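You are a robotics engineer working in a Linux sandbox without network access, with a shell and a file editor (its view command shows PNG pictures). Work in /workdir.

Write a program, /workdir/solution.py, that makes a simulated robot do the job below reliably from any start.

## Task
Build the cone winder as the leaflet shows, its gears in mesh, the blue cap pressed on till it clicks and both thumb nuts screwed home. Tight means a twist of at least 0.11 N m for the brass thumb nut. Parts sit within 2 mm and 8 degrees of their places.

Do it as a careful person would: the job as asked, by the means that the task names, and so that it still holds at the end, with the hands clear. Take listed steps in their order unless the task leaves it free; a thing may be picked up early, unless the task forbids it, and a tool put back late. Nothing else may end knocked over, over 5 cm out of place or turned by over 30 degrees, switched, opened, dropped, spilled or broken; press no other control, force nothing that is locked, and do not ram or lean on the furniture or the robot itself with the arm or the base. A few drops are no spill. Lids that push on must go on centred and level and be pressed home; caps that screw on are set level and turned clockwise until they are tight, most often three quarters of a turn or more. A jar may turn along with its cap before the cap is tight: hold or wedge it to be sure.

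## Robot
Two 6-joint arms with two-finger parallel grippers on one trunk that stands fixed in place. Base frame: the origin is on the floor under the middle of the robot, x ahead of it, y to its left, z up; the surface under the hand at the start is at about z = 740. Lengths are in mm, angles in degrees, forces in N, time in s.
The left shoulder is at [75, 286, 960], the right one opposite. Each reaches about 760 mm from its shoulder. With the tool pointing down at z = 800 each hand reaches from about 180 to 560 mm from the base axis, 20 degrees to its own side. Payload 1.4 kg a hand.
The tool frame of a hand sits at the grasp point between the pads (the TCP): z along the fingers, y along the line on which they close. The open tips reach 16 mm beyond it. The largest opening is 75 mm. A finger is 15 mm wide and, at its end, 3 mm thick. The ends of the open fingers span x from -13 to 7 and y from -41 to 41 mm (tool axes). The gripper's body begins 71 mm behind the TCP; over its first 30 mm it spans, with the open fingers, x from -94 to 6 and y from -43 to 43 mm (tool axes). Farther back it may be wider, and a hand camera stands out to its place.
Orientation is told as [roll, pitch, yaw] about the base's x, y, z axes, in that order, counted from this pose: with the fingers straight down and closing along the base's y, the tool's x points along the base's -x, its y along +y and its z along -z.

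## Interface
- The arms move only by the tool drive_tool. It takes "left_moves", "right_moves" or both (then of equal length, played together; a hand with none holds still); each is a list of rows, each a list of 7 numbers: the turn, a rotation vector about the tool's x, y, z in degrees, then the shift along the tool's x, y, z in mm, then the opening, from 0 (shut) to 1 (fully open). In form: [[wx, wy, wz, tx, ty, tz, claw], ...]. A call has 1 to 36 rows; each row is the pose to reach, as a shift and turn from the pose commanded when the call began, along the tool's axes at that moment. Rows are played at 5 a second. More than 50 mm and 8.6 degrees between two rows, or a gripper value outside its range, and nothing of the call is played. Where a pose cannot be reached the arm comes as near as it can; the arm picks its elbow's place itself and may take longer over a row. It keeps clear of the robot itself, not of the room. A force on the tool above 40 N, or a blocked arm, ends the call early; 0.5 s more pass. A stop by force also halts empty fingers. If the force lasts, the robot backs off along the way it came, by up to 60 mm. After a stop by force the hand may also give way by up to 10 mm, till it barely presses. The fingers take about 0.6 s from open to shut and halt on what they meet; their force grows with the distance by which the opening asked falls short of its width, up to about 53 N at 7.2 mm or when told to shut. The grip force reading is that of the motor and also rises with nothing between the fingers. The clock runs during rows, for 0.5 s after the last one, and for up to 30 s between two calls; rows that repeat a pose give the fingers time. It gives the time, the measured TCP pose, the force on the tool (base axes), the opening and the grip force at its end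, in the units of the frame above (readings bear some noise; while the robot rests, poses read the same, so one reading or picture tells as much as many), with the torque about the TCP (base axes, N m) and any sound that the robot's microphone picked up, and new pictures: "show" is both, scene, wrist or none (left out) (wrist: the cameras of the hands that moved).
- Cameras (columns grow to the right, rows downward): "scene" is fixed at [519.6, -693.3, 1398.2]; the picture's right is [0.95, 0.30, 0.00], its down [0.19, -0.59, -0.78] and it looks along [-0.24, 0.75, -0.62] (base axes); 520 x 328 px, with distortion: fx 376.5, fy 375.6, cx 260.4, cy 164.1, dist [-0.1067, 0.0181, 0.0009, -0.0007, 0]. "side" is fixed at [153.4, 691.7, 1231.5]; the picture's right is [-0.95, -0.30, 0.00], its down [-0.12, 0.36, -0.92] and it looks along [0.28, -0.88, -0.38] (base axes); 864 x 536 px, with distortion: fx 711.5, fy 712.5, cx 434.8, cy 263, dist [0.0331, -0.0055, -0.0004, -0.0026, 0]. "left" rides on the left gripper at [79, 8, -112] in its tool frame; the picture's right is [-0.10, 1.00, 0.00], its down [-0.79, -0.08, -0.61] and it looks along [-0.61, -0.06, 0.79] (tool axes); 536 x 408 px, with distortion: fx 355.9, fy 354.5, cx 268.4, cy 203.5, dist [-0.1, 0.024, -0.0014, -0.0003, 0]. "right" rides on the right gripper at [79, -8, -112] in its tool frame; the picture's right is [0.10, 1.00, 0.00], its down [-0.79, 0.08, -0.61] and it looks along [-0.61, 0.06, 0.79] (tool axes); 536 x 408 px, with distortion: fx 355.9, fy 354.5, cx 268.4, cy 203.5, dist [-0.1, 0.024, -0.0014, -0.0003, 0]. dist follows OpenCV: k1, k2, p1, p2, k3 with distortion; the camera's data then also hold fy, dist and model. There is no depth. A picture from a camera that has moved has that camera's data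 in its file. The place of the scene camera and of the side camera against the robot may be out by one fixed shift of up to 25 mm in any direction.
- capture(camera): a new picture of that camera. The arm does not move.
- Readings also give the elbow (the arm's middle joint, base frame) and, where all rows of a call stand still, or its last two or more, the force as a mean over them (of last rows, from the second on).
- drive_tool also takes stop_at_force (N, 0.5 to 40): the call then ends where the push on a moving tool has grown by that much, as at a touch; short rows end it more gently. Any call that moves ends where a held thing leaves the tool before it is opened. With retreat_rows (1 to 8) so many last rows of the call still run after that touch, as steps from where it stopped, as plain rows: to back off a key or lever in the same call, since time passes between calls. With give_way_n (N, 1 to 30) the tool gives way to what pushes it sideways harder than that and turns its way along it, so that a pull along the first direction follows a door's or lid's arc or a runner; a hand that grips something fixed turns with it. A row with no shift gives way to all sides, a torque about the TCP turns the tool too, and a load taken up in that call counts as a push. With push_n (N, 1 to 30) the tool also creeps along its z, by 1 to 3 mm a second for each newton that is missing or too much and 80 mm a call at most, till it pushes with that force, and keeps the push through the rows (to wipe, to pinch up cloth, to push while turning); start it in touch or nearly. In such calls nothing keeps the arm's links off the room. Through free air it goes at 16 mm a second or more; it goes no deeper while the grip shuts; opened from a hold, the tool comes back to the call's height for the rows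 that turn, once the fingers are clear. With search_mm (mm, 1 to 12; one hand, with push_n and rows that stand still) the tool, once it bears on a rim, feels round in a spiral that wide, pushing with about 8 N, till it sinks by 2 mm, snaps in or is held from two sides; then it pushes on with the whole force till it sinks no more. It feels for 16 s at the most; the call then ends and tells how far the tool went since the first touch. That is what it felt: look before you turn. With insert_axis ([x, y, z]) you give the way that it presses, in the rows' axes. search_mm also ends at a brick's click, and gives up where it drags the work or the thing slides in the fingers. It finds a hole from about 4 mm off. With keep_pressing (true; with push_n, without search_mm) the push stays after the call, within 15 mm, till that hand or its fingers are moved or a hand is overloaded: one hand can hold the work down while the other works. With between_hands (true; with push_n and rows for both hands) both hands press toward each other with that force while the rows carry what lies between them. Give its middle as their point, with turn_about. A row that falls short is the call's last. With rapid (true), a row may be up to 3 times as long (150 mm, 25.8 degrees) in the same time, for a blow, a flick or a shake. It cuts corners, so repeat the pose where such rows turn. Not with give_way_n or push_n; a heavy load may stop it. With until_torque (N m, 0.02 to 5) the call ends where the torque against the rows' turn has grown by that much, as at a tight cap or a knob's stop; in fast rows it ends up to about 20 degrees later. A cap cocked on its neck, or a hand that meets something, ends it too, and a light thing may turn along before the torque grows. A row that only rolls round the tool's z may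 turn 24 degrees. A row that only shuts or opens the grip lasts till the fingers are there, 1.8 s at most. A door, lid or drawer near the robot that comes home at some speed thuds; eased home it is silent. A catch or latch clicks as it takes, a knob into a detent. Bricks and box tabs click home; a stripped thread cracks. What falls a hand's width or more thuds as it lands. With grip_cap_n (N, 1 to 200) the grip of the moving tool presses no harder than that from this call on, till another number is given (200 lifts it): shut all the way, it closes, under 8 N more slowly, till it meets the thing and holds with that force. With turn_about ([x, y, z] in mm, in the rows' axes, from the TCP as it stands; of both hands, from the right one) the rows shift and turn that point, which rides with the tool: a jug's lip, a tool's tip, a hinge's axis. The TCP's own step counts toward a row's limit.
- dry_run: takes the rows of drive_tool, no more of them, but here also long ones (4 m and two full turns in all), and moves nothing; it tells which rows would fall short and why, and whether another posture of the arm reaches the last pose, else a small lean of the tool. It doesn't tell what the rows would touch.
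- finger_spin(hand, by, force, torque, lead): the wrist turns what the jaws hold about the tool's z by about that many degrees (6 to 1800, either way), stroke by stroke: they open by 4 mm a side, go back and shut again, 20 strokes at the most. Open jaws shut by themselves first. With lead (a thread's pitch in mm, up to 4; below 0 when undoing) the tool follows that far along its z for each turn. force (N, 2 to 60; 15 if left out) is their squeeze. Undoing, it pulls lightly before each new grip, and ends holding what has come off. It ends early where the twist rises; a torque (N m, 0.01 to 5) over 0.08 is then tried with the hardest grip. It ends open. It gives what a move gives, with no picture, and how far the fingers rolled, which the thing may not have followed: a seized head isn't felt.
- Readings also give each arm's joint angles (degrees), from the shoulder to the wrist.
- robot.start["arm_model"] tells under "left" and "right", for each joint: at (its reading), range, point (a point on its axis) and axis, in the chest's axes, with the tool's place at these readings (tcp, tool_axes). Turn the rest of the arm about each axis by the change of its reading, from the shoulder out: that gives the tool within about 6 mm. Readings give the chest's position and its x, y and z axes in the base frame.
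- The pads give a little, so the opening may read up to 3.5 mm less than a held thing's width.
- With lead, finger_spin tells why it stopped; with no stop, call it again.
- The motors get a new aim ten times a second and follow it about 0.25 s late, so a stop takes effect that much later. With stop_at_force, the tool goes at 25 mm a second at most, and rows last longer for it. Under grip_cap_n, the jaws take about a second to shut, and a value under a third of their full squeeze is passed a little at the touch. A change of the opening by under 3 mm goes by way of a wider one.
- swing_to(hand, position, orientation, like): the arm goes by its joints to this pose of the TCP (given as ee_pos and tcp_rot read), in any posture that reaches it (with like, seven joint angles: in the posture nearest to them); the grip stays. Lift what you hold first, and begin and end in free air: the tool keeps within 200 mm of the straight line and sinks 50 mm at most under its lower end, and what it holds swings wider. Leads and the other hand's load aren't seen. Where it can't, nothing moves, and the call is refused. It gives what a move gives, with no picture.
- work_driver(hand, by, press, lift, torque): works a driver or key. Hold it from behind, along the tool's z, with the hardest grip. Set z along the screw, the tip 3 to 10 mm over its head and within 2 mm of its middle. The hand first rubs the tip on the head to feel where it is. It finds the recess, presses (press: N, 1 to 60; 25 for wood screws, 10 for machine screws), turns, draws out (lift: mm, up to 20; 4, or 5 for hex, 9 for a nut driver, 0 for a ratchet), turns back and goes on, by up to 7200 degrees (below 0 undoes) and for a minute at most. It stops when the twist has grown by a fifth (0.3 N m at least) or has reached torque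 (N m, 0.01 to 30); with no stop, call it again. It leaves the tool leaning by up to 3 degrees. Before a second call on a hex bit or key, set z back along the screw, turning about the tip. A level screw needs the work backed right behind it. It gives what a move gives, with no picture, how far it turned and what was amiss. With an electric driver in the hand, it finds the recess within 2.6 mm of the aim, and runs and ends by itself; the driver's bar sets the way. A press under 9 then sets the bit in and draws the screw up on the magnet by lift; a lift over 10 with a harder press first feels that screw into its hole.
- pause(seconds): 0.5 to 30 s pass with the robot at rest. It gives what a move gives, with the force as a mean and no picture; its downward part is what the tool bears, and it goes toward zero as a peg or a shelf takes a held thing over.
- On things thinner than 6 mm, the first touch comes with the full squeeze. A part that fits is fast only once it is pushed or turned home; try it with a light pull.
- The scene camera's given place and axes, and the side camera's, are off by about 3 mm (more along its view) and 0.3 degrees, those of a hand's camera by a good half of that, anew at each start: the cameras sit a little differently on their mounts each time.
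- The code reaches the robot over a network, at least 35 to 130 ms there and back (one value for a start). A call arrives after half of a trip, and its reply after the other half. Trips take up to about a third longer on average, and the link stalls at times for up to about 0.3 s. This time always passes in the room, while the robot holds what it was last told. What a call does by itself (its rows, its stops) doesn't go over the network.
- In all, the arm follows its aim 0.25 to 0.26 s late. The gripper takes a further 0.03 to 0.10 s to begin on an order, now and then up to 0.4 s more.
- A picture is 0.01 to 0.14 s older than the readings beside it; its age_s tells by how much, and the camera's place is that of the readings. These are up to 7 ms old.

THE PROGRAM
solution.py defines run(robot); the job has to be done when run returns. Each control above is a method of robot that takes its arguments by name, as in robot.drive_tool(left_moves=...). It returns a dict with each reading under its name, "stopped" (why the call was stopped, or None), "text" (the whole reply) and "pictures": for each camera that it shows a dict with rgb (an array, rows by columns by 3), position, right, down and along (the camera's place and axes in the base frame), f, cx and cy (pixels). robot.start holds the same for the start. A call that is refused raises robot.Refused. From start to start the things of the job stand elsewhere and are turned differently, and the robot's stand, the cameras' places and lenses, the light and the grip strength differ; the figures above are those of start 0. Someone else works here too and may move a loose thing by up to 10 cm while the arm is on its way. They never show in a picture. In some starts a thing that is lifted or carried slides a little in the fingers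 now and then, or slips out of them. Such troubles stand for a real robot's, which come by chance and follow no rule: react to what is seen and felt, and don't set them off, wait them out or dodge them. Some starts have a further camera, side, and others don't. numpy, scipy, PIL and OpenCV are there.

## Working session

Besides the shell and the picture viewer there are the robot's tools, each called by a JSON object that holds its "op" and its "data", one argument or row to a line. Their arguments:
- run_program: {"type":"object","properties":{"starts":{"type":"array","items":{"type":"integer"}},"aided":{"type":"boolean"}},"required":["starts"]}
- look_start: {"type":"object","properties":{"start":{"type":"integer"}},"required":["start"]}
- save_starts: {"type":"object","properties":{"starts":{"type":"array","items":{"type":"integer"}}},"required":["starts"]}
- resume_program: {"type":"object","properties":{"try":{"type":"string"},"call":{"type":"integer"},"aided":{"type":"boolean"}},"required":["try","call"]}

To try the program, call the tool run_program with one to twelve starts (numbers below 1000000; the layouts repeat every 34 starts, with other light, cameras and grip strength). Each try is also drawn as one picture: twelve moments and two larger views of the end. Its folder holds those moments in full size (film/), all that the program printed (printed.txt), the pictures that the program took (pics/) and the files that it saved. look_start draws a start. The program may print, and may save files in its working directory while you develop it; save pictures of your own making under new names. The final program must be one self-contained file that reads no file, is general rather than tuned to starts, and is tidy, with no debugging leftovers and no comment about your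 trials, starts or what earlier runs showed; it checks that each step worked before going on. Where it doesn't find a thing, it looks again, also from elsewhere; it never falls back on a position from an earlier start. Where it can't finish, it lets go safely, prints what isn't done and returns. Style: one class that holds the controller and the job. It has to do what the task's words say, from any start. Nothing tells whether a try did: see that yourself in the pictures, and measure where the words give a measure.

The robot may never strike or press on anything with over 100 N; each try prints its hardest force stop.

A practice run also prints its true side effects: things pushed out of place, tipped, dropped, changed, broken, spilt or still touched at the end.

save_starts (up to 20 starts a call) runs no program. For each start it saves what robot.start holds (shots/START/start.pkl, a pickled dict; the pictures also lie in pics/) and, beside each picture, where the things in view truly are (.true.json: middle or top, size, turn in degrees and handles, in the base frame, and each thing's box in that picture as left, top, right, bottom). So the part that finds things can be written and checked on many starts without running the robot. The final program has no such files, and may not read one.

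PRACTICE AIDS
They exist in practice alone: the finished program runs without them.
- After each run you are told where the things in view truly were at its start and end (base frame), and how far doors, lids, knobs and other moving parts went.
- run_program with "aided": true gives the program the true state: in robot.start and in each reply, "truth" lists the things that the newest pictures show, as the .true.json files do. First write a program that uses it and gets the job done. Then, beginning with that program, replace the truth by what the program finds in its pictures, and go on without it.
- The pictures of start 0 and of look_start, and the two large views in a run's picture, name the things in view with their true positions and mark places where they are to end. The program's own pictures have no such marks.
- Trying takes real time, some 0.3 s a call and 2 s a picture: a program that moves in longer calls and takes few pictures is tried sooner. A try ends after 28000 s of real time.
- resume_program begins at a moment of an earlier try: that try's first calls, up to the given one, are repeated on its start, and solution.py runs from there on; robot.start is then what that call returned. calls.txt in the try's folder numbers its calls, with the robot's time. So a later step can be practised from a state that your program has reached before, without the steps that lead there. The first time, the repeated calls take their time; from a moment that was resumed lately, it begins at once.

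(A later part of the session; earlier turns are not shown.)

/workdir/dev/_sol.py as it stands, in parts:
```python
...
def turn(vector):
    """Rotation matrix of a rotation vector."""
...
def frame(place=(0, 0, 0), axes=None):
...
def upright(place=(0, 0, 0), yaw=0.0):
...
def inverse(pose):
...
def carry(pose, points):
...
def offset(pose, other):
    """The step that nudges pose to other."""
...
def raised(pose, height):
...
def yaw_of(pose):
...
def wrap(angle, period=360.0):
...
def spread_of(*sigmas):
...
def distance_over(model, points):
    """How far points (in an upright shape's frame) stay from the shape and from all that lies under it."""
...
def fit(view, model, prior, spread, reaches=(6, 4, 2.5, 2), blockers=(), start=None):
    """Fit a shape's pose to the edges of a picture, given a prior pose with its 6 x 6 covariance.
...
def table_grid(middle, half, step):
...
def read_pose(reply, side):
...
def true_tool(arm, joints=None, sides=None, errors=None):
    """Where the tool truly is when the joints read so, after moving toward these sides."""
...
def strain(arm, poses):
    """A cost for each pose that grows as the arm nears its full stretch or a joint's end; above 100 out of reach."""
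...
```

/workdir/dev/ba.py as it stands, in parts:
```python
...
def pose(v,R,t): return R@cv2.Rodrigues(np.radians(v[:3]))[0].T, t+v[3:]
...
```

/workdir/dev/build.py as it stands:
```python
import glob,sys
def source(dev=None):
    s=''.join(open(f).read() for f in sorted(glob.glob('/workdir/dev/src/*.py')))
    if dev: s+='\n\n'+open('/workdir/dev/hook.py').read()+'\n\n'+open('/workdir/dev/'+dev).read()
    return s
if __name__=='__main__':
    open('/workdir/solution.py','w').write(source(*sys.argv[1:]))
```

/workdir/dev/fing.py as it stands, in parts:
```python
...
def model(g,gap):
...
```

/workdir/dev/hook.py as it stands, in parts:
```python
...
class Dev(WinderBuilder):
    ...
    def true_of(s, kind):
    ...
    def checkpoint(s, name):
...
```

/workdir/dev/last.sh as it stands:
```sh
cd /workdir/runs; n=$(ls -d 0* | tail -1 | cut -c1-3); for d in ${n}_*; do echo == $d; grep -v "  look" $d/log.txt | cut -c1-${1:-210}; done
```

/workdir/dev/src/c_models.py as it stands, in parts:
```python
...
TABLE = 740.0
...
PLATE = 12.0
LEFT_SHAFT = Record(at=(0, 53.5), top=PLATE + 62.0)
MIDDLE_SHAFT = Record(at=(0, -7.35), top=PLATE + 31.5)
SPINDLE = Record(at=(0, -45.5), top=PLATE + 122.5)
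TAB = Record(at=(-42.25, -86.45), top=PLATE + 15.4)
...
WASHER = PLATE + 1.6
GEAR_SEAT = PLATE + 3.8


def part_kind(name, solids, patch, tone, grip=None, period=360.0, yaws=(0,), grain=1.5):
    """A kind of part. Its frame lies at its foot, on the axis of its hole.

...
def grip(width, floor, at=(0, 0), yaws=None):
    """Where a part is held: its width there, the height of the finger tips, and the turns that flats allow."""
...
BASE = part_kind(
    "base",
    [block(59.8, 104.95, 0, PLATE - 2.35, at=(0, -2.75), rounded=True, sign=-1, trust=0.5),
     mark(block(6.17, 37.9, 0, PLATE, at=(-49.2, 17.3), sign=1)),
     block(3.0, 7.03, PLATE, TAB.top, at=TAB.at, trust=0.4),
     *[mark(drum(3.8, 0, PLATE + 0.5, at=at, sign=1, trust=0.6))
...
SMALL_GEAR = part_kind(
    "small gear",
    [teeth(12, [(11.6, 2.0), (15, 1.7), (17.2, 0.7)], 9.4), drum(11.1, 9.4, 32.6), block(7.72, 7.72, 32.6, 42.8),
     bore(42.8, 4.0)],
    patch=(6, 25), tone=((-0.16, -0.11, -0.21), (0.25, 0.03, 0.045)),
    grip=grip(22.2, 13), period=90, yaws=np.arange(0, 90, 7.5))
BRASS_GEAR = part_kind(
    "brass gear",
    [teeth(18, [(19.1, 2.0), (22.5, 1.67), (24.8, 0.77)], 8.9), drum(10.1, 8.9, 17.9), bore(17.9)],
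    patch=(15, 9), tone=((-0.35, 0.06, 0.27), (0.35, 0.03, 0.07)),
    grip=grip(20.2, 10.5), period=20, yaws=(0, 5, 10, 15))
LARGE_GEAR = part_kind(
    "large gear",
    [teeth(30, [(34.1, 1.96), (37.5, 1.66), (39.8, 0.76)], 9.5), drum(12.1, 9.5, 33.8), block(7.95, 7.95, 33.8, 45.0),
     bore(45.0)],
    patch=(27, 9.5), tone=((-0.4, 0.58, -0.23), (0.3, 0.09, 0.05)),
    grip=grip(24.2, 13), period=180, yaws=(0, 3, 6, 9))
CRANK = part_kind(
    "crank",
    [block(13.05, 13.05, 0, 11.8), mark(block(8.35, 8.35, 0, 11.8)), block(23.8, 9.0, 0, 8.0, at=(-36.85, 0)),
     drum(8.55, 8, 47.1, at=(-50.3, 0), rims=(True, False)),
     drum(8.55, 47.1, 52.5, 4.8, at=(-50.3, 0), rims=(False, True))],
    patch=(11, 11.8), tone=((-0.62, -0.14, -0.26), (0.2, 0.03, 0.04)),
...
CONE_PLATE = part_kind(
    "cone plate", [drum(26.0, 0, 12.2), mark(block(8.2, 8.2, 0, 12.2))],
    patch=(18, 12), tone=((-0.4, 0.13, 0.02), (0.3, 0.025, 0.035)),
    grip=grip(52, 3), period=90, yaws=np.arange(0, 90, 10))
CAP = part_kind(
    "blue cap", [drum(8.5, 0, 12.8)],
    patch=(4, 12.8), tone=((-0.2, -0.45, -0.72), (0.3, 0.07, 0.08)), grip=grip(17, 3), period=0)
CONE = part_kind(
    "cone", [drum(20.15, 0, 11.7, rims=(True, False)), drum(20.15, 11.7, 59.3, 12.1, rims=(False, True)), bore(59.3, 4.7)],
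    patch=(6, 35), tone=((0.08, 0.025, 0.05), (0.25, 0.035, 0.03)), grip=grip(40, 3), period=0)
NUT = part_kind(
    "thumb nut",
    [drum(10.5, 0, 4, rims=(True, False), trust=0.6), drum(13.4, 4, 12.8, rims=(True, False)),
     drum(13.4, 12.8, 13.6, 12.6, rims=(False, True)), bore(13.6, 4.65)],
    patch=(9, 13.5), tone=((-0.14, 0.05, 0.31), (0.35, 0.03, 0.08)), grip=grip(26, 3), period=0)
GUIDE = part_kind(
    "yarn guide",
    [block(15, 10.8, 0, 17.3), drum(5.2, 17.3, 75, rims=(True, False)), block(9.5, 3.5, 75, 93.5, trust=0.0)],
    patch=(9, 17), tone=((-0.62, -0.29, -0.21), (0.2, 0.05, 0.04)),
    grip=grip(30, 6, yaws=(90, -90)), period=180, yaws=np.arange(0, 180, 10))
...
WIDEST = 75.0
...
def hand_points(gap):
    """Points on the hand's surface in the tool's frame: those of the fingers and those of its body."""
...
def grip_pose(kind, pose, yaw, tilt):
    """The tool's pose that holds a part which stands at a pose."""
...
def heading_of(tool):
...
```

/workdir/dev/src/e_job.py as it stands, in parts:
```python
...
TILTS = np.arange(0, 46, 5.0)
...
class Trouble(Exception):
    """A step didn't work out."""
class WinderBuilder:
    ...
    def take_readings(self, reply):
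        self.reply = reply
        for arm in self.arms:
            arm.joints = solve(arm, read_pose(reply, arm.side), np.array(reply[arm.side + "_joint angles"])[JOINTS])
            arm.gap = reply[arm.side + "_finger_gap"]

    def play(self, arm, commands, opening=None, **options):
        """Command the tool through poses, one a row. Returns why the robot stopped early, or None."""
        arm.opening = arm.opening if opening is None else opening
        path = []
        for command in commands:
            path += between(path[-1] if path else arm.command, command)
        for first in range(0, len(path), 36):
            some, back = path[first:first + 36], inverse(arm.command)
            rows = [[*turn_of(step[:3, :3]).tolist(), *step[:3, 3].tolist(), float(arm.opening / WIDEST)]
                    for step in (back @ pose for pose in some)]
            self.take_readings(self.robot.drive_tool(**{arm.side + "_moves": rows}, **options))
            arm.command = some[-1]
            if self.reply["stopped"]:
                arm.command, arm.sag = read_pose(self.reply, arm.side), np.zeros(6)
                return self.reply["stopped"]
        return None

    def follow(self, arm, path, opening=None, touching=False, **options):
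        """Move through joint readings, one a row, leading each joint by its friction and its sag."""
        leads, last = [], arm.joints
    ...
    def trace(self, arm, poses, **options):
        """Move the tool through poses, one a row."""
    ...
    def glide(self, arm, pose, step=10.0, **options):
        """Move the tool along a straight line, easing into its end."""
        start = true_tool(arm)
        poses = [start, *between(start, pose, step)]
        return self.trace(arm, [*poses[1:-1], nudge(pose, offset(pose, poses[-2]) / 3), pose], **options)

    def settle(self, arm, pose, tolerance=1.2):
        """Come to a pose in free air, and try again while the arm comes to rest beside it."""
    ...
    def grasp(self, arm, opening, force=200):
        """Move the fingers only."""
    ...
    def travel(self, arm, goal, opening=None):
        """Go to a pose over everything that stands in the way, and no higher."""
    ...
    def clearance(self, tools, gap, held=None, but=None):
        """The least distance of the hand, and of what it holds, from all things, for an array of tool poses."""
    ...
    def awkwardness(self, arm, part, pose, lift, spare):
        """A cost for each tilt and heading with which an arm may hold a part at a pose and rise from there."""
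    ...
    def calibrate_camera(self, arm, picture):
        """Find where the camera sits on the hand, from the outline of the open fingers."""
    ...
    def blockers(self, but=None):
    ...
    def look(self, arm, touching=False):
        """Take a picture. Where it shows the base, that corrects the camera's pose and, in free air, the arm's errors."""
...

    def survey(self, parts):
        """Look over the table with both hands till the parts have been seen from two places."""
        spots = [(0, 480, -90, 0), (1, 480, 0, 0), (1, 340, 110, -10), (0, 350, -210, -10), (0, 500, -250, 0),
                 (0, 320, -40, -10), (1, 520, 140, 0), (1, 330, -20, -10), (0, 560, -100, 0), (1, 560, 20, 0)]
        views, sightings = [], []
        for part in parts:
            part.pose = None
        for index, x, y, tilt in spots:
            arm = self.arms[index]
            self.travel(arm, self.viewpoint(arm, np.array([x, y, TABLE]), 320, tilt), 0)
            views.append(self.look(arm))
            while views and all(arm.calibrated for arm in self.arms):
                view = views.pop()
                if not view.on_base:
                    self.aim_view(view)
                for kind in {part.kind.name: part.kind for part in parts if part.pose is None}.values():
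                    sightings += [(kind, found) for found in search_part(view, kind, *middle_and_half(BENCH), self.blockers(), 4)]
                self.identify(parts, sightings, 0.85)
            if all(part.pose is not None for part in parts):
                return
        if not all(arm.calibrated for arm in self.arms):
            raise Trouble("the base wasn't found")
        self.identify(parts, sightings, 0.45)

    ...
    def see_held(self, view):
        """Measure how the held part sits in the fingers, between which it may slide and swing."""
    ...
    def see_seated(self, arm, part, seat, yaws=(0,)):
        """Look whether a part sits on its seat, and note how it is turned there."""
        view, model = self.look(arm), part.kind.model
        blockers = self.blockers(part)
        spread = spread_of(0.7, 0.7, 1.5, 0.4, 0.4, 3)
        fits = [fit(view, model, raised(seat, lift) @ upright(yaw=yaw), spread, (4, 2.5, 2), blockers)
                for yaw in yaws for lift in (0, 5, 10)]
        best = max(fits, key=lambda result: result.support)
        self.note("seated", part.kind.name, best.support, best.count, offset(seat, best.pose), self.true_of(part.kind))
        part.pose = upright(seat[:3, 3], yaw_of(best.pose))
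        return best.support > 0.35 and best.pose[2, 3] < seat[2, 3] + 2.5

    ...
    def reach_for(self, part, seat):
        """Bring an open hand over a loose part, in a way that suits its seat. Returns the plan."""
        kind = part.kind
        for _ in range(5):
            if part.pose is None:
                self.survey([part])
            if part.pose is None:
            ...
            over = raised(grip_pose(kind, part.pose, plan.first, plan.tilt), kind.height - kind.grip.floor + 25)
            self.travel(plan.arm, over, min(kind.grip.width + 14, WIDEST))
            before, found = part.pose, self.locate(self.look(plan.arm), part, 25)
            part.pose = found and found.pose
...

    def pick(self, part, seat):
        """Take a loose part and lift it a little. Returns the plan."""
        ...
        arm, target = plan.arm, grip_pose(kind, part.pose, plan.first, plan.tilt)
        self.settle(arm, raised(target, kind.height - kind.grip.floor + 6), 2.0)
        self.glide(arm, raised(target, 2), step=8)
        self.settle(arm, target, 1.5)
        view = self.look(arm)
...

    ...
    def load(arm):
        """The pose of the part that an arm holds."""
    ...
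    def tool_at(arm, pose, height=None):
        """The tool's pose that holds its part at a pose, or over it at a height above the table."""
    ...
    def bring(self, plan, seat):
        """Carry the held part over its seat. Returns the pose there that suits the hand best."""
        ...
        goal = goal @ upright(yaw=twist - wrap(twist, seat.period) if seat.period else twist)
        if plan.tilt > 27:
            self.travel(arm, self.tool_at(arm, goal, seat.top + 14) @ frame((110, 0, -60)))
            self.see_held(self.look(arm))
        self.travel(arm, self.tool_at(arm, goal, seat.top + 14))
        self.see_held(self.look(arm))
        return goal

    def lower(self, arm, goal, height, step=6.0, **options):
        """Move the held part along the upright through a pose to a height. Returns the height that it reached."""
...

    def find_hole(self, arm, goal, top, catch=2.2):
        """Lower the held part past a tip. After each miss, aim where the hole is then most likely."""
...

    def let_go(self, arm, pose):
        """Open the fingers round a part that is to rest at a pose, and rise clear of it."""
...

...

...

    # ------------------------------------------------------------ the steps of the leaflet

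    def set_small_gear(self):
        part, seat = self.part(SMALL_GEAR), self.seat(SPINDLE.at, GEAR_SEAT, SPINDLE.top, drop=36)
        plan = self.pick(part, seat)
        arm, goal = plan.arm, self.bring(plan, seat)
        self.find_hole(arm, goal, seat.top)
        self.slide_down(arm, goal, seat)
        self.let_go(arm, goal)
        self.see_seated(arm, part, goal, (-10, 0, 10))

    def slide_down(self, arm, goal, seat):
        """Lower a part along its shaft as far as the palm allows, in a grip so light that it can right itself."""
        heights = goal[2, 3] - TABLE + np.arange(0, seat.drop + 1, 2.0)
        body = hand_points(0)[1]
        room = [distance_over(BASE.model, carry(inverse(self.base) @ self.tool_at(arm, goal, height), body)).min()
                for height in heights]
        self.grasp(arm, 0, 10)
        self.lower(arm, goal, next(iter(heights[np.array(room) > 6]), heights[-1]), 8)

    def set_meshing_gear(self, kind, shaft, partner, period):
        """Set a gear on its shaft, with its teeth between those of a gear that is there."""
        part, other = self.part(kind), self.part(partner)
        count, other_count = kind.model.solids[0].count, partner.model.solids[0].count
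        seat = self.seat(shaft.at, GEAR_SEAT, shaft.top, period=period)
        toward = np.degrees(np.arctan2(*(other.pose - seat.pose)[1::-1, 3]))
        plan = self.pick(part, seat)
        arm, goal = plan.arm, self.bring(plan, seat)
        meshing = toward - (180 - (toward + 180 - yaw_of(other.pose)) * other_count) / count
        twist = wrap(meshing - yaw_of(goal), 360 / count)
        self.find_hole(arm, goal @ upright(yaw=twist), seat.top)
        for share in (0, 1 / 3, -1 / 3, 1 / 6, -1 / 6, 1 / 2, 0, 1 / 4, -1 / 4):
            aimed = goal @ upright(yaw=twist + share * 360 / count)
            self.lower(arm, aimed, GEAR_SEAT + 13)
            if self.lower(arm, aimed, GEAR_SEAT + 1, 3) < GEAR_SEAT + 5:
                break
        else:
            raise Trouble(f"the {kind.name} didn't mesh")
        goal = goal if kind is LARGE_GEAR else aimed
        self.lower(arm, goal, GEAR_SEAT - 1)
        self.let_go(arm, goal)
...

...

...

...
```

```bash
cd /workdir/dev; python - <<'EOF'
p='src/c_models.py'; s=open(p).read()
s=s.replace("GEAR_SEAT = PLATE + 3.8\n","GEAR_SEAT = PLATE + 3.8\nSQUARE_SEAT = GEAR_SEAT + 34.1\nCONE_SEAT = SQUARE_SEAT + 12.1\nPITCH = 1.25\n")
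s=s.replace("grip=grip(26, 3)","grip=grip(26, 4)")
open(p,'w').write(s)
p='src/e_job.py'; s=open(p).read()
i=s.index("    def find_hole(self")
j=s.index("    def let_go(self")
s=s[:i]+'''    def push(self, arm, goal, height, step=6.0):
        """Lower the held part to a height, and aim deeper while friction holds it up. Returns the height that it reached."""
        for deeper in (1, 7, 14):
            reached = self.lower(arm, goal, height - deeper, step)
            if reached < height + 1.5:
                break
        return reached

    def find_hole(self, arm, goal, top, catch=2.2, depth=7.0):
        """Lower the held part past a tip. After each miss, aim where the hole is then most likely."""
        spots = table_grid((0, 0), (6, 6), 0.5)[:, :2]
        near = np.square(spots[:, None] - spots).sum(2)
        odds = (1 + np.square(spots).sum(1) / 8) ** -2.5
        for attempt in range(12):
            spot = spots[np.argmax(np.exp(-near / (2 * (catch ** 2 / 2 + 1))) @ odds)]
            aimed = frame((*spot, 0)) @ goal
            self.settle(arm, self.tool_at(arm, aimed, top + 4), 1.5)
            self.note("  over", spot, offset(raised(goal, TABLE + top - goal[2, 3]), self.load(arm)))
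            if any(self.lower(arm, aimed, top - reach, 3) < top - depth / 2 for reach in (7, 14)):
                return
            odds *= 1 - 0.9 * np.exp(-np.square(np.square(spots - offset(goal, self.load(arm))[:2]).sum(1) / catch ** 2))
            self.lower(arm, aimed, top + 8)
            if attempt % 2:
                self.see_held(self.look(arm))
        raise Trouble(f"the {arm.held.part.kind.name} didn't find its place")

'''+s[j:]
i=s.index("    # ------------------------------------------------------------ the steps of the leaflet")
s=s[:i]+'''    # ------------------------------------------------------------ the steps of the leaflet

    def slide_on(self, kind, height, drop):
        """Set a tall part on the spindle."""
        part, seat = self.part(kind), self.seat(SPINDLE.at, height, SPINDLE.top, drop=drop)
        plan = self.pick(part, seat)
        arm, goal = plan.arm, self.bring(plan, seat)
        self.find_hole(arm, goal, seat.top)
        self.slide_down(arm, goal, seat)
        self.let_go(arm, goal)
        self.see_seated(arm, part, goal, (-10, 0, 10) if kind.period else (0,))

    def slide_down(self, arm, goal, seat):
        """Lower a part along its shaft as far as the palm allows, in a grip so light that it can right itself."""
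        heights = goal[2, 3] - TABLE + np.arange(0, seat.drop + 1, 2.0)
        body = hand_points(0)[1]
        room = [distance_over(BASE.model, carry(inverse(self.base) @ self.tool_at(arm, goal, height), body)).min()
                for height in heights]
        self.grasp(arm, 0, 10)
        self.lower(arm, goal, next(iter(heights[np.array(room) > 6]), heights[-1]), 8)

    def set_meshing_gear(self, kind, shaft, partner, period):
        """Set a gear on its shaft, with its teeth between those of a gear that is there."""
        part, other = self.part(kind), self.part(partner)
        count, other_count = kind.model.solids[0].count, partner.model.solids[0].count
        seat = self.seat(shaft.at, GEAR_SEAT, shaft.top, period=period)
        toward = np.degrees(np.arctan2(*(other.pose - seat.pose)[1::-1, 3]))
        plan = self.pick(part, seat)
        arm, goal = plan.arm, self.bring(plan, seat)
        meshing = toward - (180 - (toward + 180 - yaw_of(other.pose)) * other_count) / count
        twist = wrap(meshing - yaw_of(goal), 360 / count)
        self.find_hole(arm, goal @ upright(yaw=twist), seat.top)
        self.grasp(arm, 0, 20)
        for share in (0, 1 / 3, -1 / 3, 1 / 6, -1 / 6, 1 / 2, 0, 1 / 4, -1 / 4):
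            aimed = goal @ upright(yaw=twist + share * 360 / count)
            self.lower(arm, aimed, GEAR_SEAT + 13)
            if self.push(arm, aimed, GEAR_SEAT + 2, 3) < GEAR_SEAT + 5:
                break
        else:
            raise Trouble(f"the {kind.name} didn't mesh")
        goal = goal if kind is LARGE_GEAR else aimed
        self.lower(arm, goal, GEAR_SEAT - 1)
        self.let_go(arm, goal)
        self.see_seated(arm, part, goal)

    def set_on_square(self, kind, gear, shaft, yaw):
        """Set a part with a square hole on a gear's square, turned as near to a yaw as the square allows."""
        part, under = self.part(kind), self.part(gear)
        seat = self.seat(shaft.at, SQUARE_SEAT, shaft.top, yaw + wrap(yaw_of(under.pose) - yaw, 90), kind.period)
        plan = self.pick(part, seat)
        arm, goal = plan.arm, self.bring(plan, seat)
        self.settle(arm, self.tool_at(arm, goal, seat.top + 5), 2.0)
        self.lower(arm, goal, GEAR_SEAT + gear.height + 6)
        self.see_held(self.look(arm))
        self.find_hole(arm, goal, GEAR_SEAT + gear.height, 1.5)
        self.push(arm, goal, SQUARE_SEAT)
        self.let_go(arm, goal)
        self.see_seated(arm, part, goal)

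    def press_cap(self):
        """Push the cap down its shaft, harder and harder till it clicks."""
        part, seat = self.part(CAP), self.seat(MIDDLE_SHAFT.at, GEAR_SEAT + 19.8, MIDDLE_SHAFT.top)
        plan = self.pick(part, seat)
        arm, goal = plan.arm, self.bring(plan, seat)
        self.find_hole(arm, goal, seat.top, depth=5)
        for depth in (12, 20, 28, 36, 46):
            self.lower(arm, goal, goal[2, 3] - TABLE - depth)
            if "snap" in self.reply["text"]:
                break
        self.lower(arm, goal, goal[2, 3] - TABLE)
        self.let_go(arm, goal)
        self.see_seated(arm, part, goal)

    def set_nut(self, shaft):
        """Set a nut on the plain tip of a shaft and screw it home."""
        seat = self.seat(shaft.at, shaft.top - 3.6, shaft.top)
        part = min((part for part in self.parts if part.kind is NUT and not part.seated),
                   key=lambda part: np.inf if part.pose is None else self.plan(part, seat).cost)
        plan = self.pick(part, seat)
        arm, goal = plan.arm, self.bring(plan, seat)
        self.find_hole(arm, goal, seat.top, depth=3.6)
        self.lower(arm, goal, shaft.top - 4)
        self.let_go(arm, goal)
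        self.see_seated(arm, part, goal)
        self.screw_home(part, TABLE + shaft.top - 10.8)
        part.seated = True

    def turning_room(self, part):
        """The arm and tilt with which a hand turns farthest round a nut, and the headings between which it does."""
        options = []
        for arm in self.arms:
            costs = np.maximum(self.awkwardness(arm, part, part.pose, 20, 10),
                               self.awkwardness(arm, part, raised(part.pose, -7), 0, 10))
            for tilt, cost in zip(TILTS, costs):
                options += [(min(HEADINGS[last] - HEADINGS[first], 138) / 10 - cost[first:last + 1].max() - tilt / 20,
                             arm, tilt, HEADINGS[last], HEADINGS[first])
                            for first in range(len(HEADINGS)) for last in range(first + 6, min(first + 24, len(HEADINGS)))]
        return max(options, key=lambda option: option[0])[1:]

    def swing(self, arm, part, tilt, heading, sink=0.0, **options):
        """Turn the hand round an upright part to a heading. Returns why the robot stopped early, or None."""
        start = heading_of(true_tool(arm))
        shares = np.linspace(0, 1, int(abs(heading - start) / 7.7) + 2)[1:]
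        return self.trace(arm, [grip_pose(part.kind, raised(part.pose, -sink * share), start + (heading - start) * share, tilt)
                                for share in shares], **options)

    def screw_home(self, part, home):
        """Turn a nut stroke by stroke, and watch it sink, till it has twice stood firm at its home height."""
        arm, tilt, first, last = self.turning_room(part)
        self.note("turning", arm.side, tilt, first, last)
        opening, firm, heights = NUT.grip.width + 10, 0, []
        self.travel(arm, raised(grip_pose(NUT, part.pose, first, tilt), 25), opening)
        self.settle(arm, grip_pose(NUT, part.pose, first, tilt), 2.0)
        while firm < 2:
            found = fit(self.look(arm), NUT.model, part.pose, spread_of(0.5, 0.5, 1.5, 0.3, 0.3, 1), (4, 3, 2), self.blockers(part))
            part.pose = raised(part.pose, found.pose[2, 3] - part.pose[2, 3])
            heights.append(part.pose[2, 3] - home)
            self.note("  nut", found.support, offset(raised(part.pose, -heights[-1]), found.pose)[:3], [t for t in self.true_of(NUT) if t[0][2] > 770])
            if len(heights) > 8 and heights[-9] - heights[-1] < 0.6:
                raise Trouble("a thumb nut doesn't go down its thread")
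            near = heights[-1] < 2
            self.grasp(arm, 0, 30 if near else 18)
            stopped = self.swing(arm, part, tilt, last, PITCH * (first - last) / 360 + 3 * (heights[-1] > 6.5), touching=True,
                                 **({"until_torque": 0.22} if near else {}))
            firm = firm + 1 if stopped and "torque" in stopped else 0
            self.grasp(arm, opening)
            if firm < 2:
                self.swing(arm, part, tilt, first)
        self.glide(arm, raised(true_tool(arm), 25))

    def set_guide(self):
        part, seat = self.part(GUIDE), self.seat(TAB.at, PLATE, TAB.top, 90, GUIDE.period)
        plan = self.pick(part, seat)
        arm, goal = plan.arm, self.bring(plan, seat)
        self.find_hole(arm, goal, seat.top, 1.5)
        self.push(arm, goal, PLATE - 3)
        self.lower(arm, goal, PLATE)
        self.let_go(arm, goal)
        self.see_seated(arm, part, goal)

    def note(self, *things):
        pass

    def begin(self):
        for arm in self.arms:
            self.calibrate_camera(arm, self.robot.start["pictures"][arm.side])
        self.survey(self.parts)

    def steps(self):
        return {"small gear": lambda: self.slide_on(SMALL_GEAR, GEAR_SEAT, 36),
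                "brass gear": lambda: self.set_meshing_gear(BRASS_GEAR, MIDDLE_SHAFT, SMALL_GEAR, 20),
                "large gear": lambda: self.set_meshing_gear(LARGE_GEAR, LEFT_SHAFT, BRASS_GEAR, 90),
                "crank": lambda: self.set_on_square(CRANK, LARGE_GEAR, LEFT_SHAFT, -90),
                "blue cap": self.press_cap,
                "cone plate": lambda: self.set_on_square(CONE_PLATE, SMALL_GEAR, SPINDLE, 0),
                "cone": lambda: self.slide_on(CONE, CONE_SEAT, 0),
                "nut over the crank": lambda: self.set_nut(LEFT_SHAFT),
                "nut over the cone": lambda: self.set_nut(SPINDLE),
                "yarn guide": self.set_guide}


def run(robot):
    WinderBuilder(robot).build()
'''
s=s.replace('''            arm.gap = reply[arm.side + "_finger_gap"]
''','''            arm.gap = reply[arm.side + "_finger_gap"]
''')
s=s.replace('''                arm.command, arm.sag = read_pose(self.reply, arm.side), np.zeros(6)
                return self.reply["stopped"]
''','''                arm.command, arm.sag = read_pose(self.reply, arm.side), np.zeros(6)
            if arm.held and arm.gap < arm.held.part.kind.grip.width - 6:
                raise Trouble(f"the {arm.held.part.kind.name} slipped out of the fingers")
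            if self.reply["stopped"]:
                return self.reply["stopped"]
''')
open(p,'w').write(s)
EOF
cat > x11.py <<'EOF'
RESUME = ('016_start0', 'tight')
def experiment(w):
    arm = w.arms[1]; w.glide(arm, raised(true_tool(arm), 25)); w.parts[9].seated = True
    w.set_guide(); w.checkpoint('guide')
    w.set_nut(SPINDLE)
EOF
python build.py x11.py
```

```text
(no output)
```

{"op": "resume_program", "data": {
  "try": "016_start0",
  "call": 370,
  "aided": true
}}

```text
start 0: the program ran to its end; ended at 725 s after 44 calls; force stops 0; side effects: none; picture: runs/018_start0/film.png
truly, at the start (base frame, mm): large gear wheel middle [471.0, 161.0, 763.0], turned -103.0 degrees; brass gear wheel middle [479.0, -189.0, 749.0], turned -75.0 degrees; small gear wheel middle [411.0, -185.0, 762.0], turned -79.0 degrees; crank handle middle [365.0, 159.0, 766.0], turned -115.0 degrees; cone plate middle [288.0, -140.0, 746.0], turned -59.0 degrees; winding cone middle [353.0, -243.0, 770.0], turned -81.0 degrees; yarn guide middle [451.0, -284.0, 787.0], turned -124.0 degrees; brass thumb nut middle [374.0, 85.0, 747.0], turned -90.0 degrees; brass thumb nut middle [275.0, 32.0, 747.0], turned -57.0 degrees; blue cap middle [246.0, 96.0, 747.0], turned -71.0 degrees; black peg middle [380.0, 265.0, 761.0], turned -90.0 degrees; black peg middle [420.0, 265.0, 761.0], turned -90.0 degrees; black peg middle [380.0, 305.0, 761.0], turned -90.0 degrees; black peg middle [460.0, 265.0, 761.0], turned -90.0 degrees; black peg middle [420.0, 305.0, 761.0], turned -90.0 degrees; black peg middle [380.0, 345.0, 761.0], turned -90.0 degrees
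truly, at the end (base frame, mm): large gear wheel middle [465.0, 26.0, 779.0], turned -90.0 degrees; brass gear wheel middle [465.0, -35.0, 765.0], turned -14.0 degrees; small gear wheel middle [465.0, -73.0, 778.0], turned -79.0 degrees; crank handle middle [465.0, 51.0, 816.0], turned -90.0 degrees; cone plate middle [465.0, -73.0, 796.0], turned -169.0 degrees; winding cone middle [465.0, -72.0, 832.0], turned -81.0 degrees; yarn guide middle [451.0, -284.0, 787.0], turned -124.0 degrees; brass thumb nut middle [389.0, 42.0, 747.0], turned -176.0 degrees; brass thumb nut middle [465.0, 26.0, 810.0], turned 17.0 degrees; blue cap middle [465.0, -35.0, 782.0], turned -102.0 degrees; black peg middle [380.0, 305.0, 761.0], turned -90.0 degrees; black peg middle [380.0, 265.0, 761.0], turned -90.0 degrees; black peg middle [420.0, 305.0, 761.0], turned -90.0 degrees; black peg middle [460.0, 345.0, 761.0], turned -90.0 degrees; black peg middle [420.0, 265.0, 761.0], turned -90.0 degrees; black peg middle [460.0, 305.0, 761.0], turned -90.0 degrees
Traceback (most recent call last):
  File "solution.py", line 1453, in run
    experiment(w)
    ~~~~~~~~~~^^^
  File "solution.py", line 1464, in experiment
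    w.set_guide(); w.checkpoint('guide')
    ~~~~~~~~~~~^^
  File "solution.py", line 1337, in set_guide
    plan = self.pick(part, seat)
  File "solution.py", line 1116, in pick
    plan, kind = self.reach_for(part, seat), part.kind
                 ~~~~~~~~~~~~~~^^^^^^^^^^^^
  File "solution.py", line 1112, in reach_for
    raise Trouble(f"the {kind.name} didn't stay in its place")
<run_path>.Trouble: the yarn guide didn't stay in its place
```

```bash
cd /workdir/dev; ./last.sh 200
```

```text
== 018_start0
[371 628/3] plan yarn guide right 35.00 -35.99 0.00 4.13
[379 647/24] plan yarn guide right 35.00 -34.75 0.00 4.12
[392 675/58] plan yarn guide right 35.00 -33.50 0.00 4.11
[399 692/77] plan yarn guide right 35.00 -35.44 0.00 4.13
[412 719/109] plan yarn guide right 35.00 -35.25 0.00 4.13
[414 725/115] Traceback (most recent call last):
  File "solution.py", line 1453, in run
    experiment(w)
    ~~~~~~~~~~^^^
  File "solution.py", line 1464, in experiment
    w.set_guide(); w.checkpoint('guide')
    ~~~~~~~~~~~^^
  File "solution.py", line 1337, in set_guide
    plan = self.pick(part, seat)
  File "solution.py", line 1116, in pick
    plan, kind = self.reach_for(part, seat), part.kind
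                 ~~~~~~~~~~~~~~^^^^^^^^^^^^
  File "solution.py", line 1112, in reach_for
    raise Trouble(f"the {kind.name} didn't stay in its place")
<run_path>.Trouble: the yarn guide didn't stay in its place
```

```bash
cd /workdir/dev; grep look ../runs/018_start0/log.txt | head -4 | cut -c1-150; ls ../runs/018_start0/v*.jpg | head -3; n=$(ls ../runs/018_start0/v*.jpg | head -1); cp $n ../view/t.jpg
```

```text
[374 636/9]   look 95 r [ 444.  -273.9  871.7] h-36.0 t-34.5 base False 0.00 0 [0. 0. 0. 0. 0. 0.] sd [1.  0.7 0.9]
[376 640/15]   look 96 r [ 401.1 -124.   951.6] h25.7 t-4.8 base True 0.71 88 [ 0.1 -0.6 -0.2 -0.   0.  -0. ] sd [0.2 0.2 0.4]
[379 647/22]   look 97 l [378.6  59.7 960.1] h-34.3 t-10.4 base True 0.80 89 [ 0.5  0.3 -0.2  0.  -0.  -0. ] sd [0.2 0.2 0.4]
[382 655/31]   look 98 r [ 441.7 -277.8  873.5] h-34.6 t-34.7 base False 0.00 0 [0. 0. 0. 0. 0. 0.] sd [1.1 0.7 1. ]
../runs/018_start0/v095.jpg
../runs/018_start0/v096.jpg
../runs/018_start0/v097.jpg
```

View /workdir/view/t.jpg

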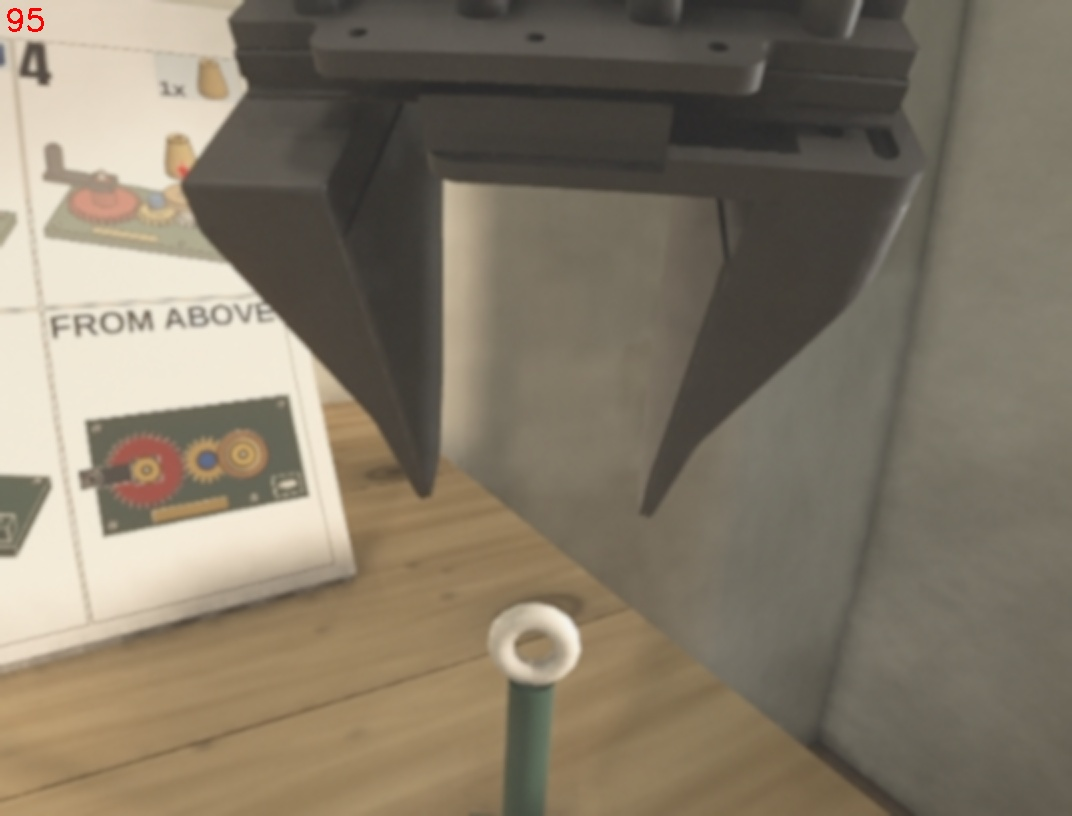

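```bash
cd /workdir/dev; python - <<'EOF'
p='src/e_job.py'; s=open(p).read()
s=s.replace('''    def survey(self, parts):
''','''    def vantage(self, arm, tool, point, gap):
        """The pose nearest to the given one, but farther back or higher, whose camera has a point well in its picture."""
        back = turn([0, 0, heading_of(tool)])[:, 0] * -1
        steps = np.array([back * far + (0, 0, up) for far in range(0, 150, 10) for up in (0, 20, 40, 60)])
        poses = np.array([frame(step) @ tool for step in steps])
        seen = inverse(poses @ arm.mount) @ [*point, 1]
        aside = np.degrees(np.arctan2(-seen[:, 1], seen[:, 2]))
        cost = (np.linalg.norm(steps, axis=1) + 30 * np.maximum(aside - 22, 0) + 10 * strain(arm, poses)
                + 100 * np.maximum(7 - self.clearance(poses, gap, arm.held), 0))
        return poses[np.argmin(cost)]

    def survey(self, parts):
''')
s=s.replace('''            self.travel(plan.arm, over, min(kind.grip.width + 14, WIDEST))
''','''            opening = min(kind.grip.width + 14, WIDEST)
            self.travel(plan.arm, self.vantage(plan.arm, over, part.pose[:3, 3], opening), opening)
''')
s=s.replace('''        self.settle(arm, raised(target, kind.height - kind.grip.floor + 6), 2.0)
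        self.glide(arm, raised(target, 2), step=8)
''','''        self.travel(arm, raised(target, kind.height - kind.grip.floor + 8))
        self.glide(arm, raised(target, 2), step=8)
''')
s=s.replace('''        if plan.tilt > 27:
            self.travel(arm, self.tool_at(arm, goal, seat.top + 14) @ frame((110, 0, -60)))
            self.see_held(self.look(arm))
        self.travel(arm, self.tool_at(arm, goal, seat.top + 14))
''','''        over = self.tool_at(arm, goal, seat.top + 14)
        vantage = self.vantage(arm, over, [goal[0, 3] + 25, goal[1, 3], TABLE + PLATE], arm.gap)
        if np.linalg.norm(offset(over, vantage)[:3]) > 35:
            self.travel(arm, vantage)
            self.see_held(self.look(arm))
        self.travel(arm, over)
''')
s=s.replace('''        view, model = self.look(arm), part.kind.model
        blockers''','''        self.travel(arm, self.vantage(arm, true_tool(arm), seat[:3, 3], arm.gap))
        view, model = self.look(arm), part.kind.model
        blockers''')
s=s.replace('''        start = true_tool(arm)
        wanted = 12 if arm.calibrated else 40
''','''        start = true_tool(arm)
        if np.abs(offset(start, goal)).max() < 1 and opening is None:
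            return
        wanted = 12 if arm.calibrated else 40
''')
open(p,'w').write(s)
EOF
python build.py x11.py
```

```text
(no output)
```

{"op": "resume_program", "data": {
  "try": "016_start0",
  "call": 370,
  "aided": true
}}

```text
start 0: the program ran to its end; ended at 834 s after 121 calls; force stops 0; side effects: none; picture: runs/019_start0/film.png
truly, at the start (base frame, mm): large gear wheel middle [471.0, 161.0, 763.0], turned -103.0 degrees; brass gear wheel middle [479.0, -189.0, 749.0], turned -75.0 degrees; small gear wheel middle [411.0, -185.0, 762.0], turned -79.0 degrees; crank handle middle [365.0, 159.0, 766.0], turned -115.0 degrees; cone plate middle [288.0, -140.0, 746.0], turned -59.0 degrees; winding cone middle [353.0, -243.0, 770.0], turned -81.0 degrees; yarn guide middle [451.0, -284.0, 787.0], turned -124.0 degrees; brass thumb nut middle [374.0, 85.0, 747.0], turned -90.0 degrees; brass thumb nut middle [275.0, 32.0, 747.0], turned -57.0 degrees; blue cap middle [246.0, 96.0, 747.0], turned -71.0 degrees; black peg middle [380.0, 265.0, 761.0], turned -90.0 degrees; black peg middle [420.0, 265.0, 761.0], turned -90.0 degrees; black peg middle [380.0, 305.0, 761.0], turned -90.0 degrees; black peg middle [460.0, 265.0, 761.0], turned -90.0 degrees; black peg middle [420.0, 305.0, 761.0], turned -90.0 degrees; black peg middle [380.0, 345.0, 761.0], turned -90.0 degrees
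truly, at the end (base frame, mm): large gear wheel middle [465.0, 26.0, 779.0], turned -86.0 degrees; brass gear wheel middle [465.0, -34.0, 765.0], turned -20.0 degrees; small gear wheel middle [465.0, -72.0, 778.0], turned -69.0 degrees; crank handle middle [464.0, 51.0, 816.0], turned -87.0 degrees; cone plate middle [465.0, -72.0, 796.0], turned -162.0 degrees; winding cone middle [465.0, -72.0, 832.0], turned -75.0 degrees; yarn guide middle [423.0, -113.0, 801.0], turned -90.0 degrees; brass thumb nut middle [465.0, -72.0, 869.0], turned 78.0 degrees; brass thumb nut middle [465.0, 26.0, 810.0], turned 17.0 degrees; blue cap middle [465.0, -35.0, 782.0], turned -102.0 degrees; black peg middle [380.0, 345.0, 761.0], turned -90.0 degrees; black peg middle [380.0, 305.0, 761.0], turned -90.0 degrees; leaflet middle [705.0, -81.0, 873.0], turned -86.0 degrees; black peg middle [420.0, 345.0, 761.0], turned -90.0 degrees; black peg middle [380.0, 265.0, 761.0], turned -90.0 degrees; black peg middle [420.0, 305.0, 761.0], turned -90.0 degrees
Traceback (most recent call last):
  File "solution.py", line 1470, in run
    experiment(w)
    ~~~~~~~~~~^^^
  File "solution.py", line 1482, in experiment
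    w.set_nut(SPINDLE)
    ~~~~~~~~~^^^^^^^^^
  File "solution.py", line 1306, in set_nut
    self.screw_home(part, TABLE + shaft.top - 10.8)
    ~~~~~~~~~~~~~~~^^^^^^^^^^^^^^^^^^^^^^^^^^^^^^^^
  File "solution.py", line 1341, in screw_home
    raise Trouble("a thumb nut doesn't go down its thread")
<run_path>.Trouble: a thumb nut doesn't go down its thread
```

```bash
cd /workdir/dev; ./last.sh 200
```

```text
== 019_start0
[371 628/3] plan yarn guide right 35.00 -35.99 0.00 4.13
[374 636/10] located 0.77 [-0.6 -0.7 -1.  -0.   0.   2.1] [([451.0, -284.0, 787.0], -124.0, 0, [740.0, 833.0])]
[379 643/17] at grip 0.70 [-0.8  1.5  1.  -0.1  0.   0. ]
[382 646/22] held 29.40 0.78 96.33 [-0.6  0.2  0.4  0.3  0.9 -0.3] [ 441.6 -276.7  757.2    0.7    1.2   55.8] [([450.0, -285.0, 805.0], -124.0, 0, [758.0, 852.0])]
[384 648/26] held 29.40 0.68 83.96 [-0.3 -0.1  0.1 -0.1  0.1 -0.4] [ 417.5 -104.5  782.6    0.3    0.1   89.5] [([426.0, -112.0, 830.0], -90.0, 1, [783.0, 877.0])]
[387 651/32]   over [0. 0.] [-0.9 -0.5  3.1  0.   0.1 -0. ]
[388 652/34]   lowered to 20.40 [ 5.5  3.   8.6  0.7 -1.5 -0.2] [-0.1, -0.6, 4.9] 29.40
[389 654/38]   lowered to 13.40 [10.5  4.3 13.7  0.8 -2.7 -0.2] [-3.4, -2.5, 7.5] 29.30
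[390 656/41]   lowered to 35.40 [ 0.8 -1.6 -1.6 -0.4  0.1 -0.1] [-2.7, -0.7, -1.9] 29.40
[393 659/46]   over [0. 0.] [-1.2 -0.6  3.3 -0.3  0.4  0.1]
[394 660/49]   lowered to 20.40 [ 4.8  3.   8.7  0.8 -1.2  0.1] [-1.5, -0.2, 5.5] 29.40
[395 662/53]   lowered to 13.40 [10.2  5.1 14.8  1.3 -2.3 -0.2] [-4.0, -1.7, 8.1] 29.30
[396 664/56]   lowered to 35.40 [ 1.4  0.1 -0.7 -0.2 -0.1 -0.2] [0.5, -0.8, -1.8] 29.40
[397 664/58] held 29.40 0.72 89.13 [-0.4 -0.1  0.1 -0.1  0.3 -0.3] [ 417.3 -105.1  775.    -0.1    0.4   89.6] [([426.0, -113.0, 822.0], -89.0, 1, [775.0, 869.0])]
[399 666/61]   over [0. 0.] [ 0.4  0.4  4.   0.2 -0.1  0.1]
[400 667/63]   lowered to 20.40 [ 5.4  3.5  8.7  0.6 -1.3  0.1] [-0.9, -1.2, 6.8] 29.40
[401 669/67]   lowered to 13.40 [10.2  4.6 14.   0.9 -2.3 -0.1] [-4.4, -2.3, 7.1] 29.30
[402 671/70]   lowered to 35.40 [-0.7 -1.2 -3.  -0.4  0.5 -0.1] [-0.4, -0.6, -1.3] 29.40
[403 672/72]   over [0. 0.] [ 0.9  0.9  5.7  0.1 -0.3 -0.1]
[404 673/75]   lowered to 20.40 [ 5.1  3.1  8.7  0.7 -1.2 -0.2] [-2.1, -0.8, 6.0] 29.40
[405 675/79]   lowered to 13.40 [10.   4.8 14.   1.  -2.3 -0.3] [-3.9, -1.1, 8.0] 29.30
[406 677/82]   lowered to 35.40 [-0.6 -1.6 -1.7 -0.4  0.3 -0.2] [-0.5, 0.0, -1.4] 29.40
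[407 677/83] held 29.40 0.67 82.80 [ 0.1 -0.   0.  -0.  -0.2  0.1] [ 415.6 -106.8  774.2   -0.3    0.4   89.9] [([424.0, -114.0, 821.0], -89.0, 1, [774.0, 868.0])]
[408 678/85]   over [0. 0.] [ 0.9 -0.5  6.1 -0.3 -0.1 -0. ]
[409 680/88]   lowered to 20.40 [ 5.2  2.8  9.   0.8 -1.4  0.1] [-2.0, -0.7, 4.3] 29.40
[410 682/92]   lowered to 13.40 [10.3  3.6 12.9  1.1 -2.3 -0.4] [-2.8, -2.3, 7.1] 29.30
[411 683/95]   lowered to 35.40 [-0.8 -2.7 -3.9 -0.2  0.3 -0.5] [-0.4, -0.1, -1.8] 29.40
[413 685/98]   over [0. 0.] [ 0.9  0.7  4.2  0.2 -0.2 -0.1]
[414 686/101]   lowered to 20.40 [ 6.4  3.9  9.   0.8 -1.5  0.4] [-2.3, -0.2, 7.9] 29.40
[415 688/104]   lowered to 13.40 [10.4  4.8 13.5  1.1 -2.4  0.1] [-3.8, -2.2, 9.3] 29.30
[416 690/107]   lowered to 35.40 [-1.9 -0.9 -3.2 -0.3  0.5 -0. ] [0.1, -0.9, -1.6] 29.40
[417 690/108] held 29.40 0.71 87.91 [ 0.1 -0.  -0.1 -0.   0.1  0. ] [ 414.4 -106.3  772.1    0.3    0.8   90. ] [([423.0, -114.0, 819.0], -89.0, 1, [772.0, 866.0])]
[420 693/112]   over [0. 0.] [-2.  -0.9  1.6 -0.2  0.5  0.2]
[421 694/115]   lowered to 20.40 [-2.7 -0.1 -1.5 -0.3  0.4  0.1] [0.2, 0.7, 2.1] 29.40
[422 696/117]   lowered to 8.00 [-2.2 -0.4  5.1 -0.4  0.1  0. ] [-3.2, -1.0, 8.6] 29.40
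[423 697/119]   lowered to 2.00 [-2.3 -0.6 10.7 -0.4  0.   0.1] [-7.0, -0.8, 14.3] 29.40
[424 698/121]   lowered to -5.00 [-2.3 -0.5 16.9 -0.3 -0.1  0.1] [-9.3, -3.3, 18.9] 29.40
[425 699/123]   lowered to 12.00 [-2.  -0.6  1.5 -0.4  0.2  0. ] [-5.1, -1.3, 2.1] 29.40
[429 705/129] seated yarn guide 0.51 49.30 [-0.1 -0.2  1.1 -0.2 -0.  -0. ] [([423.0, -113.0, 801.0], -90.0, 0, [754.0, 847.0])]
[429 705/129] CHECKPOINT guide
[429 705/133] plan thumb nut right 25.00 0.00 0.00 1.60
[431 711/138] located 0.47 [-3.7  0.2 -1.   0.   0.   0. ] [([389.0, 42.0, 747.0], -176.0, 180, [740.0, 755.0]), ([465.0, 26.0, 810.0], 17.0, 0, [803.0, 818.0])]
[435 715/142] at grip 0.43 [-0.1 -0.3  0.4  0.  -0.1  0.2]
[438 718/147] held 26.00 0.39 28.36 [ 0.9 -0.1  0.8  0.  -0.1  0. ] [376.7  49.2 752.9  -0.6   0.6   0.2] [([387.0, 40.0, 763.0], -176.0, 179, [755.0, 771.0]), ([465.0, 26.0, 810.0], 17.0, 0, [803.0, 
[440 720/152] held 26.00 0.44 31.17 [ 0.5 -0.2 -0.2 -0.   0.1 -0. ] [405.5 -62.3 888.4  -0.2   0.2   0.6] [([414.0, -70.0, 898.0], -175.0, 180, [890.0, 906.0]), ([465.0, 26.0, 810.0], 17.0, 0, [803.0,
[442 721/155] held 26.00 0.44 31.78 [ 0.5  0.1 -0.3 -0.1 -0.2  0.1] [459.2 -64.1 888.2  -0.3  -0.1   0.4] [([467.0, -72.0, 898.0], -175.0, 180, [890.0, 906.0]), ([465.0, 26.0, 810.0], 17.0, 0, [803.0,
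[443 722/156]   over [0. 0.] [ 0.3 -0.2  4.6 -0.2 -0.  -0.1]
[444 724/158]   lowered to 127.50 [-0.4 -0.5  3.6 -0.1  0.2 -0.1] [-1.3, 1.0, 3.8] 26.00
[445 725/159]   lowered to 130.50 [-0.5 -0.7  0.7 -0.2  0.2 -0.1] [-1.6, 0.0, 1.5] 26.00
[448 728/163] seated thumb nut 0.20 17.39 [-0.1  0.2  9.5  0.  -0.   0. ] [([465.0, -73.0, 869.0], -176.0, 180, [861.0, 876.0]), ([465.0, 26.0, 810.0], 17.0, 0, [803.0, 818.0])]
[448 728/165] turning right 15.00 102.00 -36.00
[451 735/172]   nut 0.22 [-0.2 -0.1  6.2] [([465.0, -73.0, 869.0], -176.0, 180, [861.0, 876.0]), ([465.0, 26.0, 810.0], 17.0, 0, [803.0, 818.0])]
[456 748/189]   nut 0.23 [-0.1  0.1  6.4] [([465.0, -73.0, 869.0], 46.0, 180, [861.0, 876.0]), ([465.0, 26.0, 810.0], 17.0, 0, [803.0, 818.0])]
[461 760/204]   nut 0.24 [0.2 0.1 6.6] [([465.0, -72.0, 869.0], 48.0, 180, [861.0, 876.0]), ([465.0, 26.0, 810.0], 17.0, 0, [803.0, 818.0])]
[466 773/221]   nut 0.23 [-0.2  0.   6.7] [([465.0, -72.0, 869.0], 49.0, 180, [861.0, 876.0]), ([465.0, 26.0, 810.0], 17.0, 0, [803.0, 818.0])]
[471 785/242]   nut 0.23 [0.1 0.  6.2] [([465.0, -73.0, 869.0], -103.0, 180, [861.0, 876.0]), ([465.0, 26.0, 810.0], 17.0, 0, [803.0, 818.0])]
[476 798/264]   nut 0.16 [ 0.  -0.   6.2] [([465.0, -72.0, 869.0], 122.0, 180, [861.0, 876.0]), ([465.0, 26.0, 810.0], 17.0, 0, [803.0, 818.0])]
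[481 810/285]   nut 0.25 [0.1 0.1 6.3] [([465.0, -73.0, 869.0], -13.0, 180, [861.0, 876.0]), ([465.0, 26.0, 810.0], 17.0, 0, [803.0, 818.0])]
[486 822/304]   nut 0.22 [-0.2  0.   6.4] [([465.0, -72.0, 869.0], -150.0, 180, [861.0, 876.0]), ([465.0, 26.0, 810.0], 17.0, 0, [803.0, 818.0])]
[491 834/323]   nut 0.22 [0.  0.1 6.8] [([465.0, -72.0, 869.0], 78.0, 180, [861.0, 876.0]), ([465.0, 26.0, 810.0], 17.0, 0, [803.0, 818.0])]
[491 834/323] Traceback (most recent call last):
  File "solution.py", line 1470, in run
    experiment(w)
    ~~~~~~~~~~^^^
  File "solution.py", line 1482, in experiment
    w.set_nut(SPINDLE)
    ~~~~~~~~~^^^^^^^^^
  File "solution.py", line 1306, in set_nut
    self.screw_home(part, TABLE + shaft.top - 10.8)
    ~~~~~~~~~~~~~~~^^^^^^^^^^^^^^^^^^^^^^^^^^^^^^^^
  File "solution.py", line 1341, in screw_home
    raise Trouble("a thumb nut doesn't go down its thread")
<run_path>.Trouble: a thumb nut doesn't go down its thread
```

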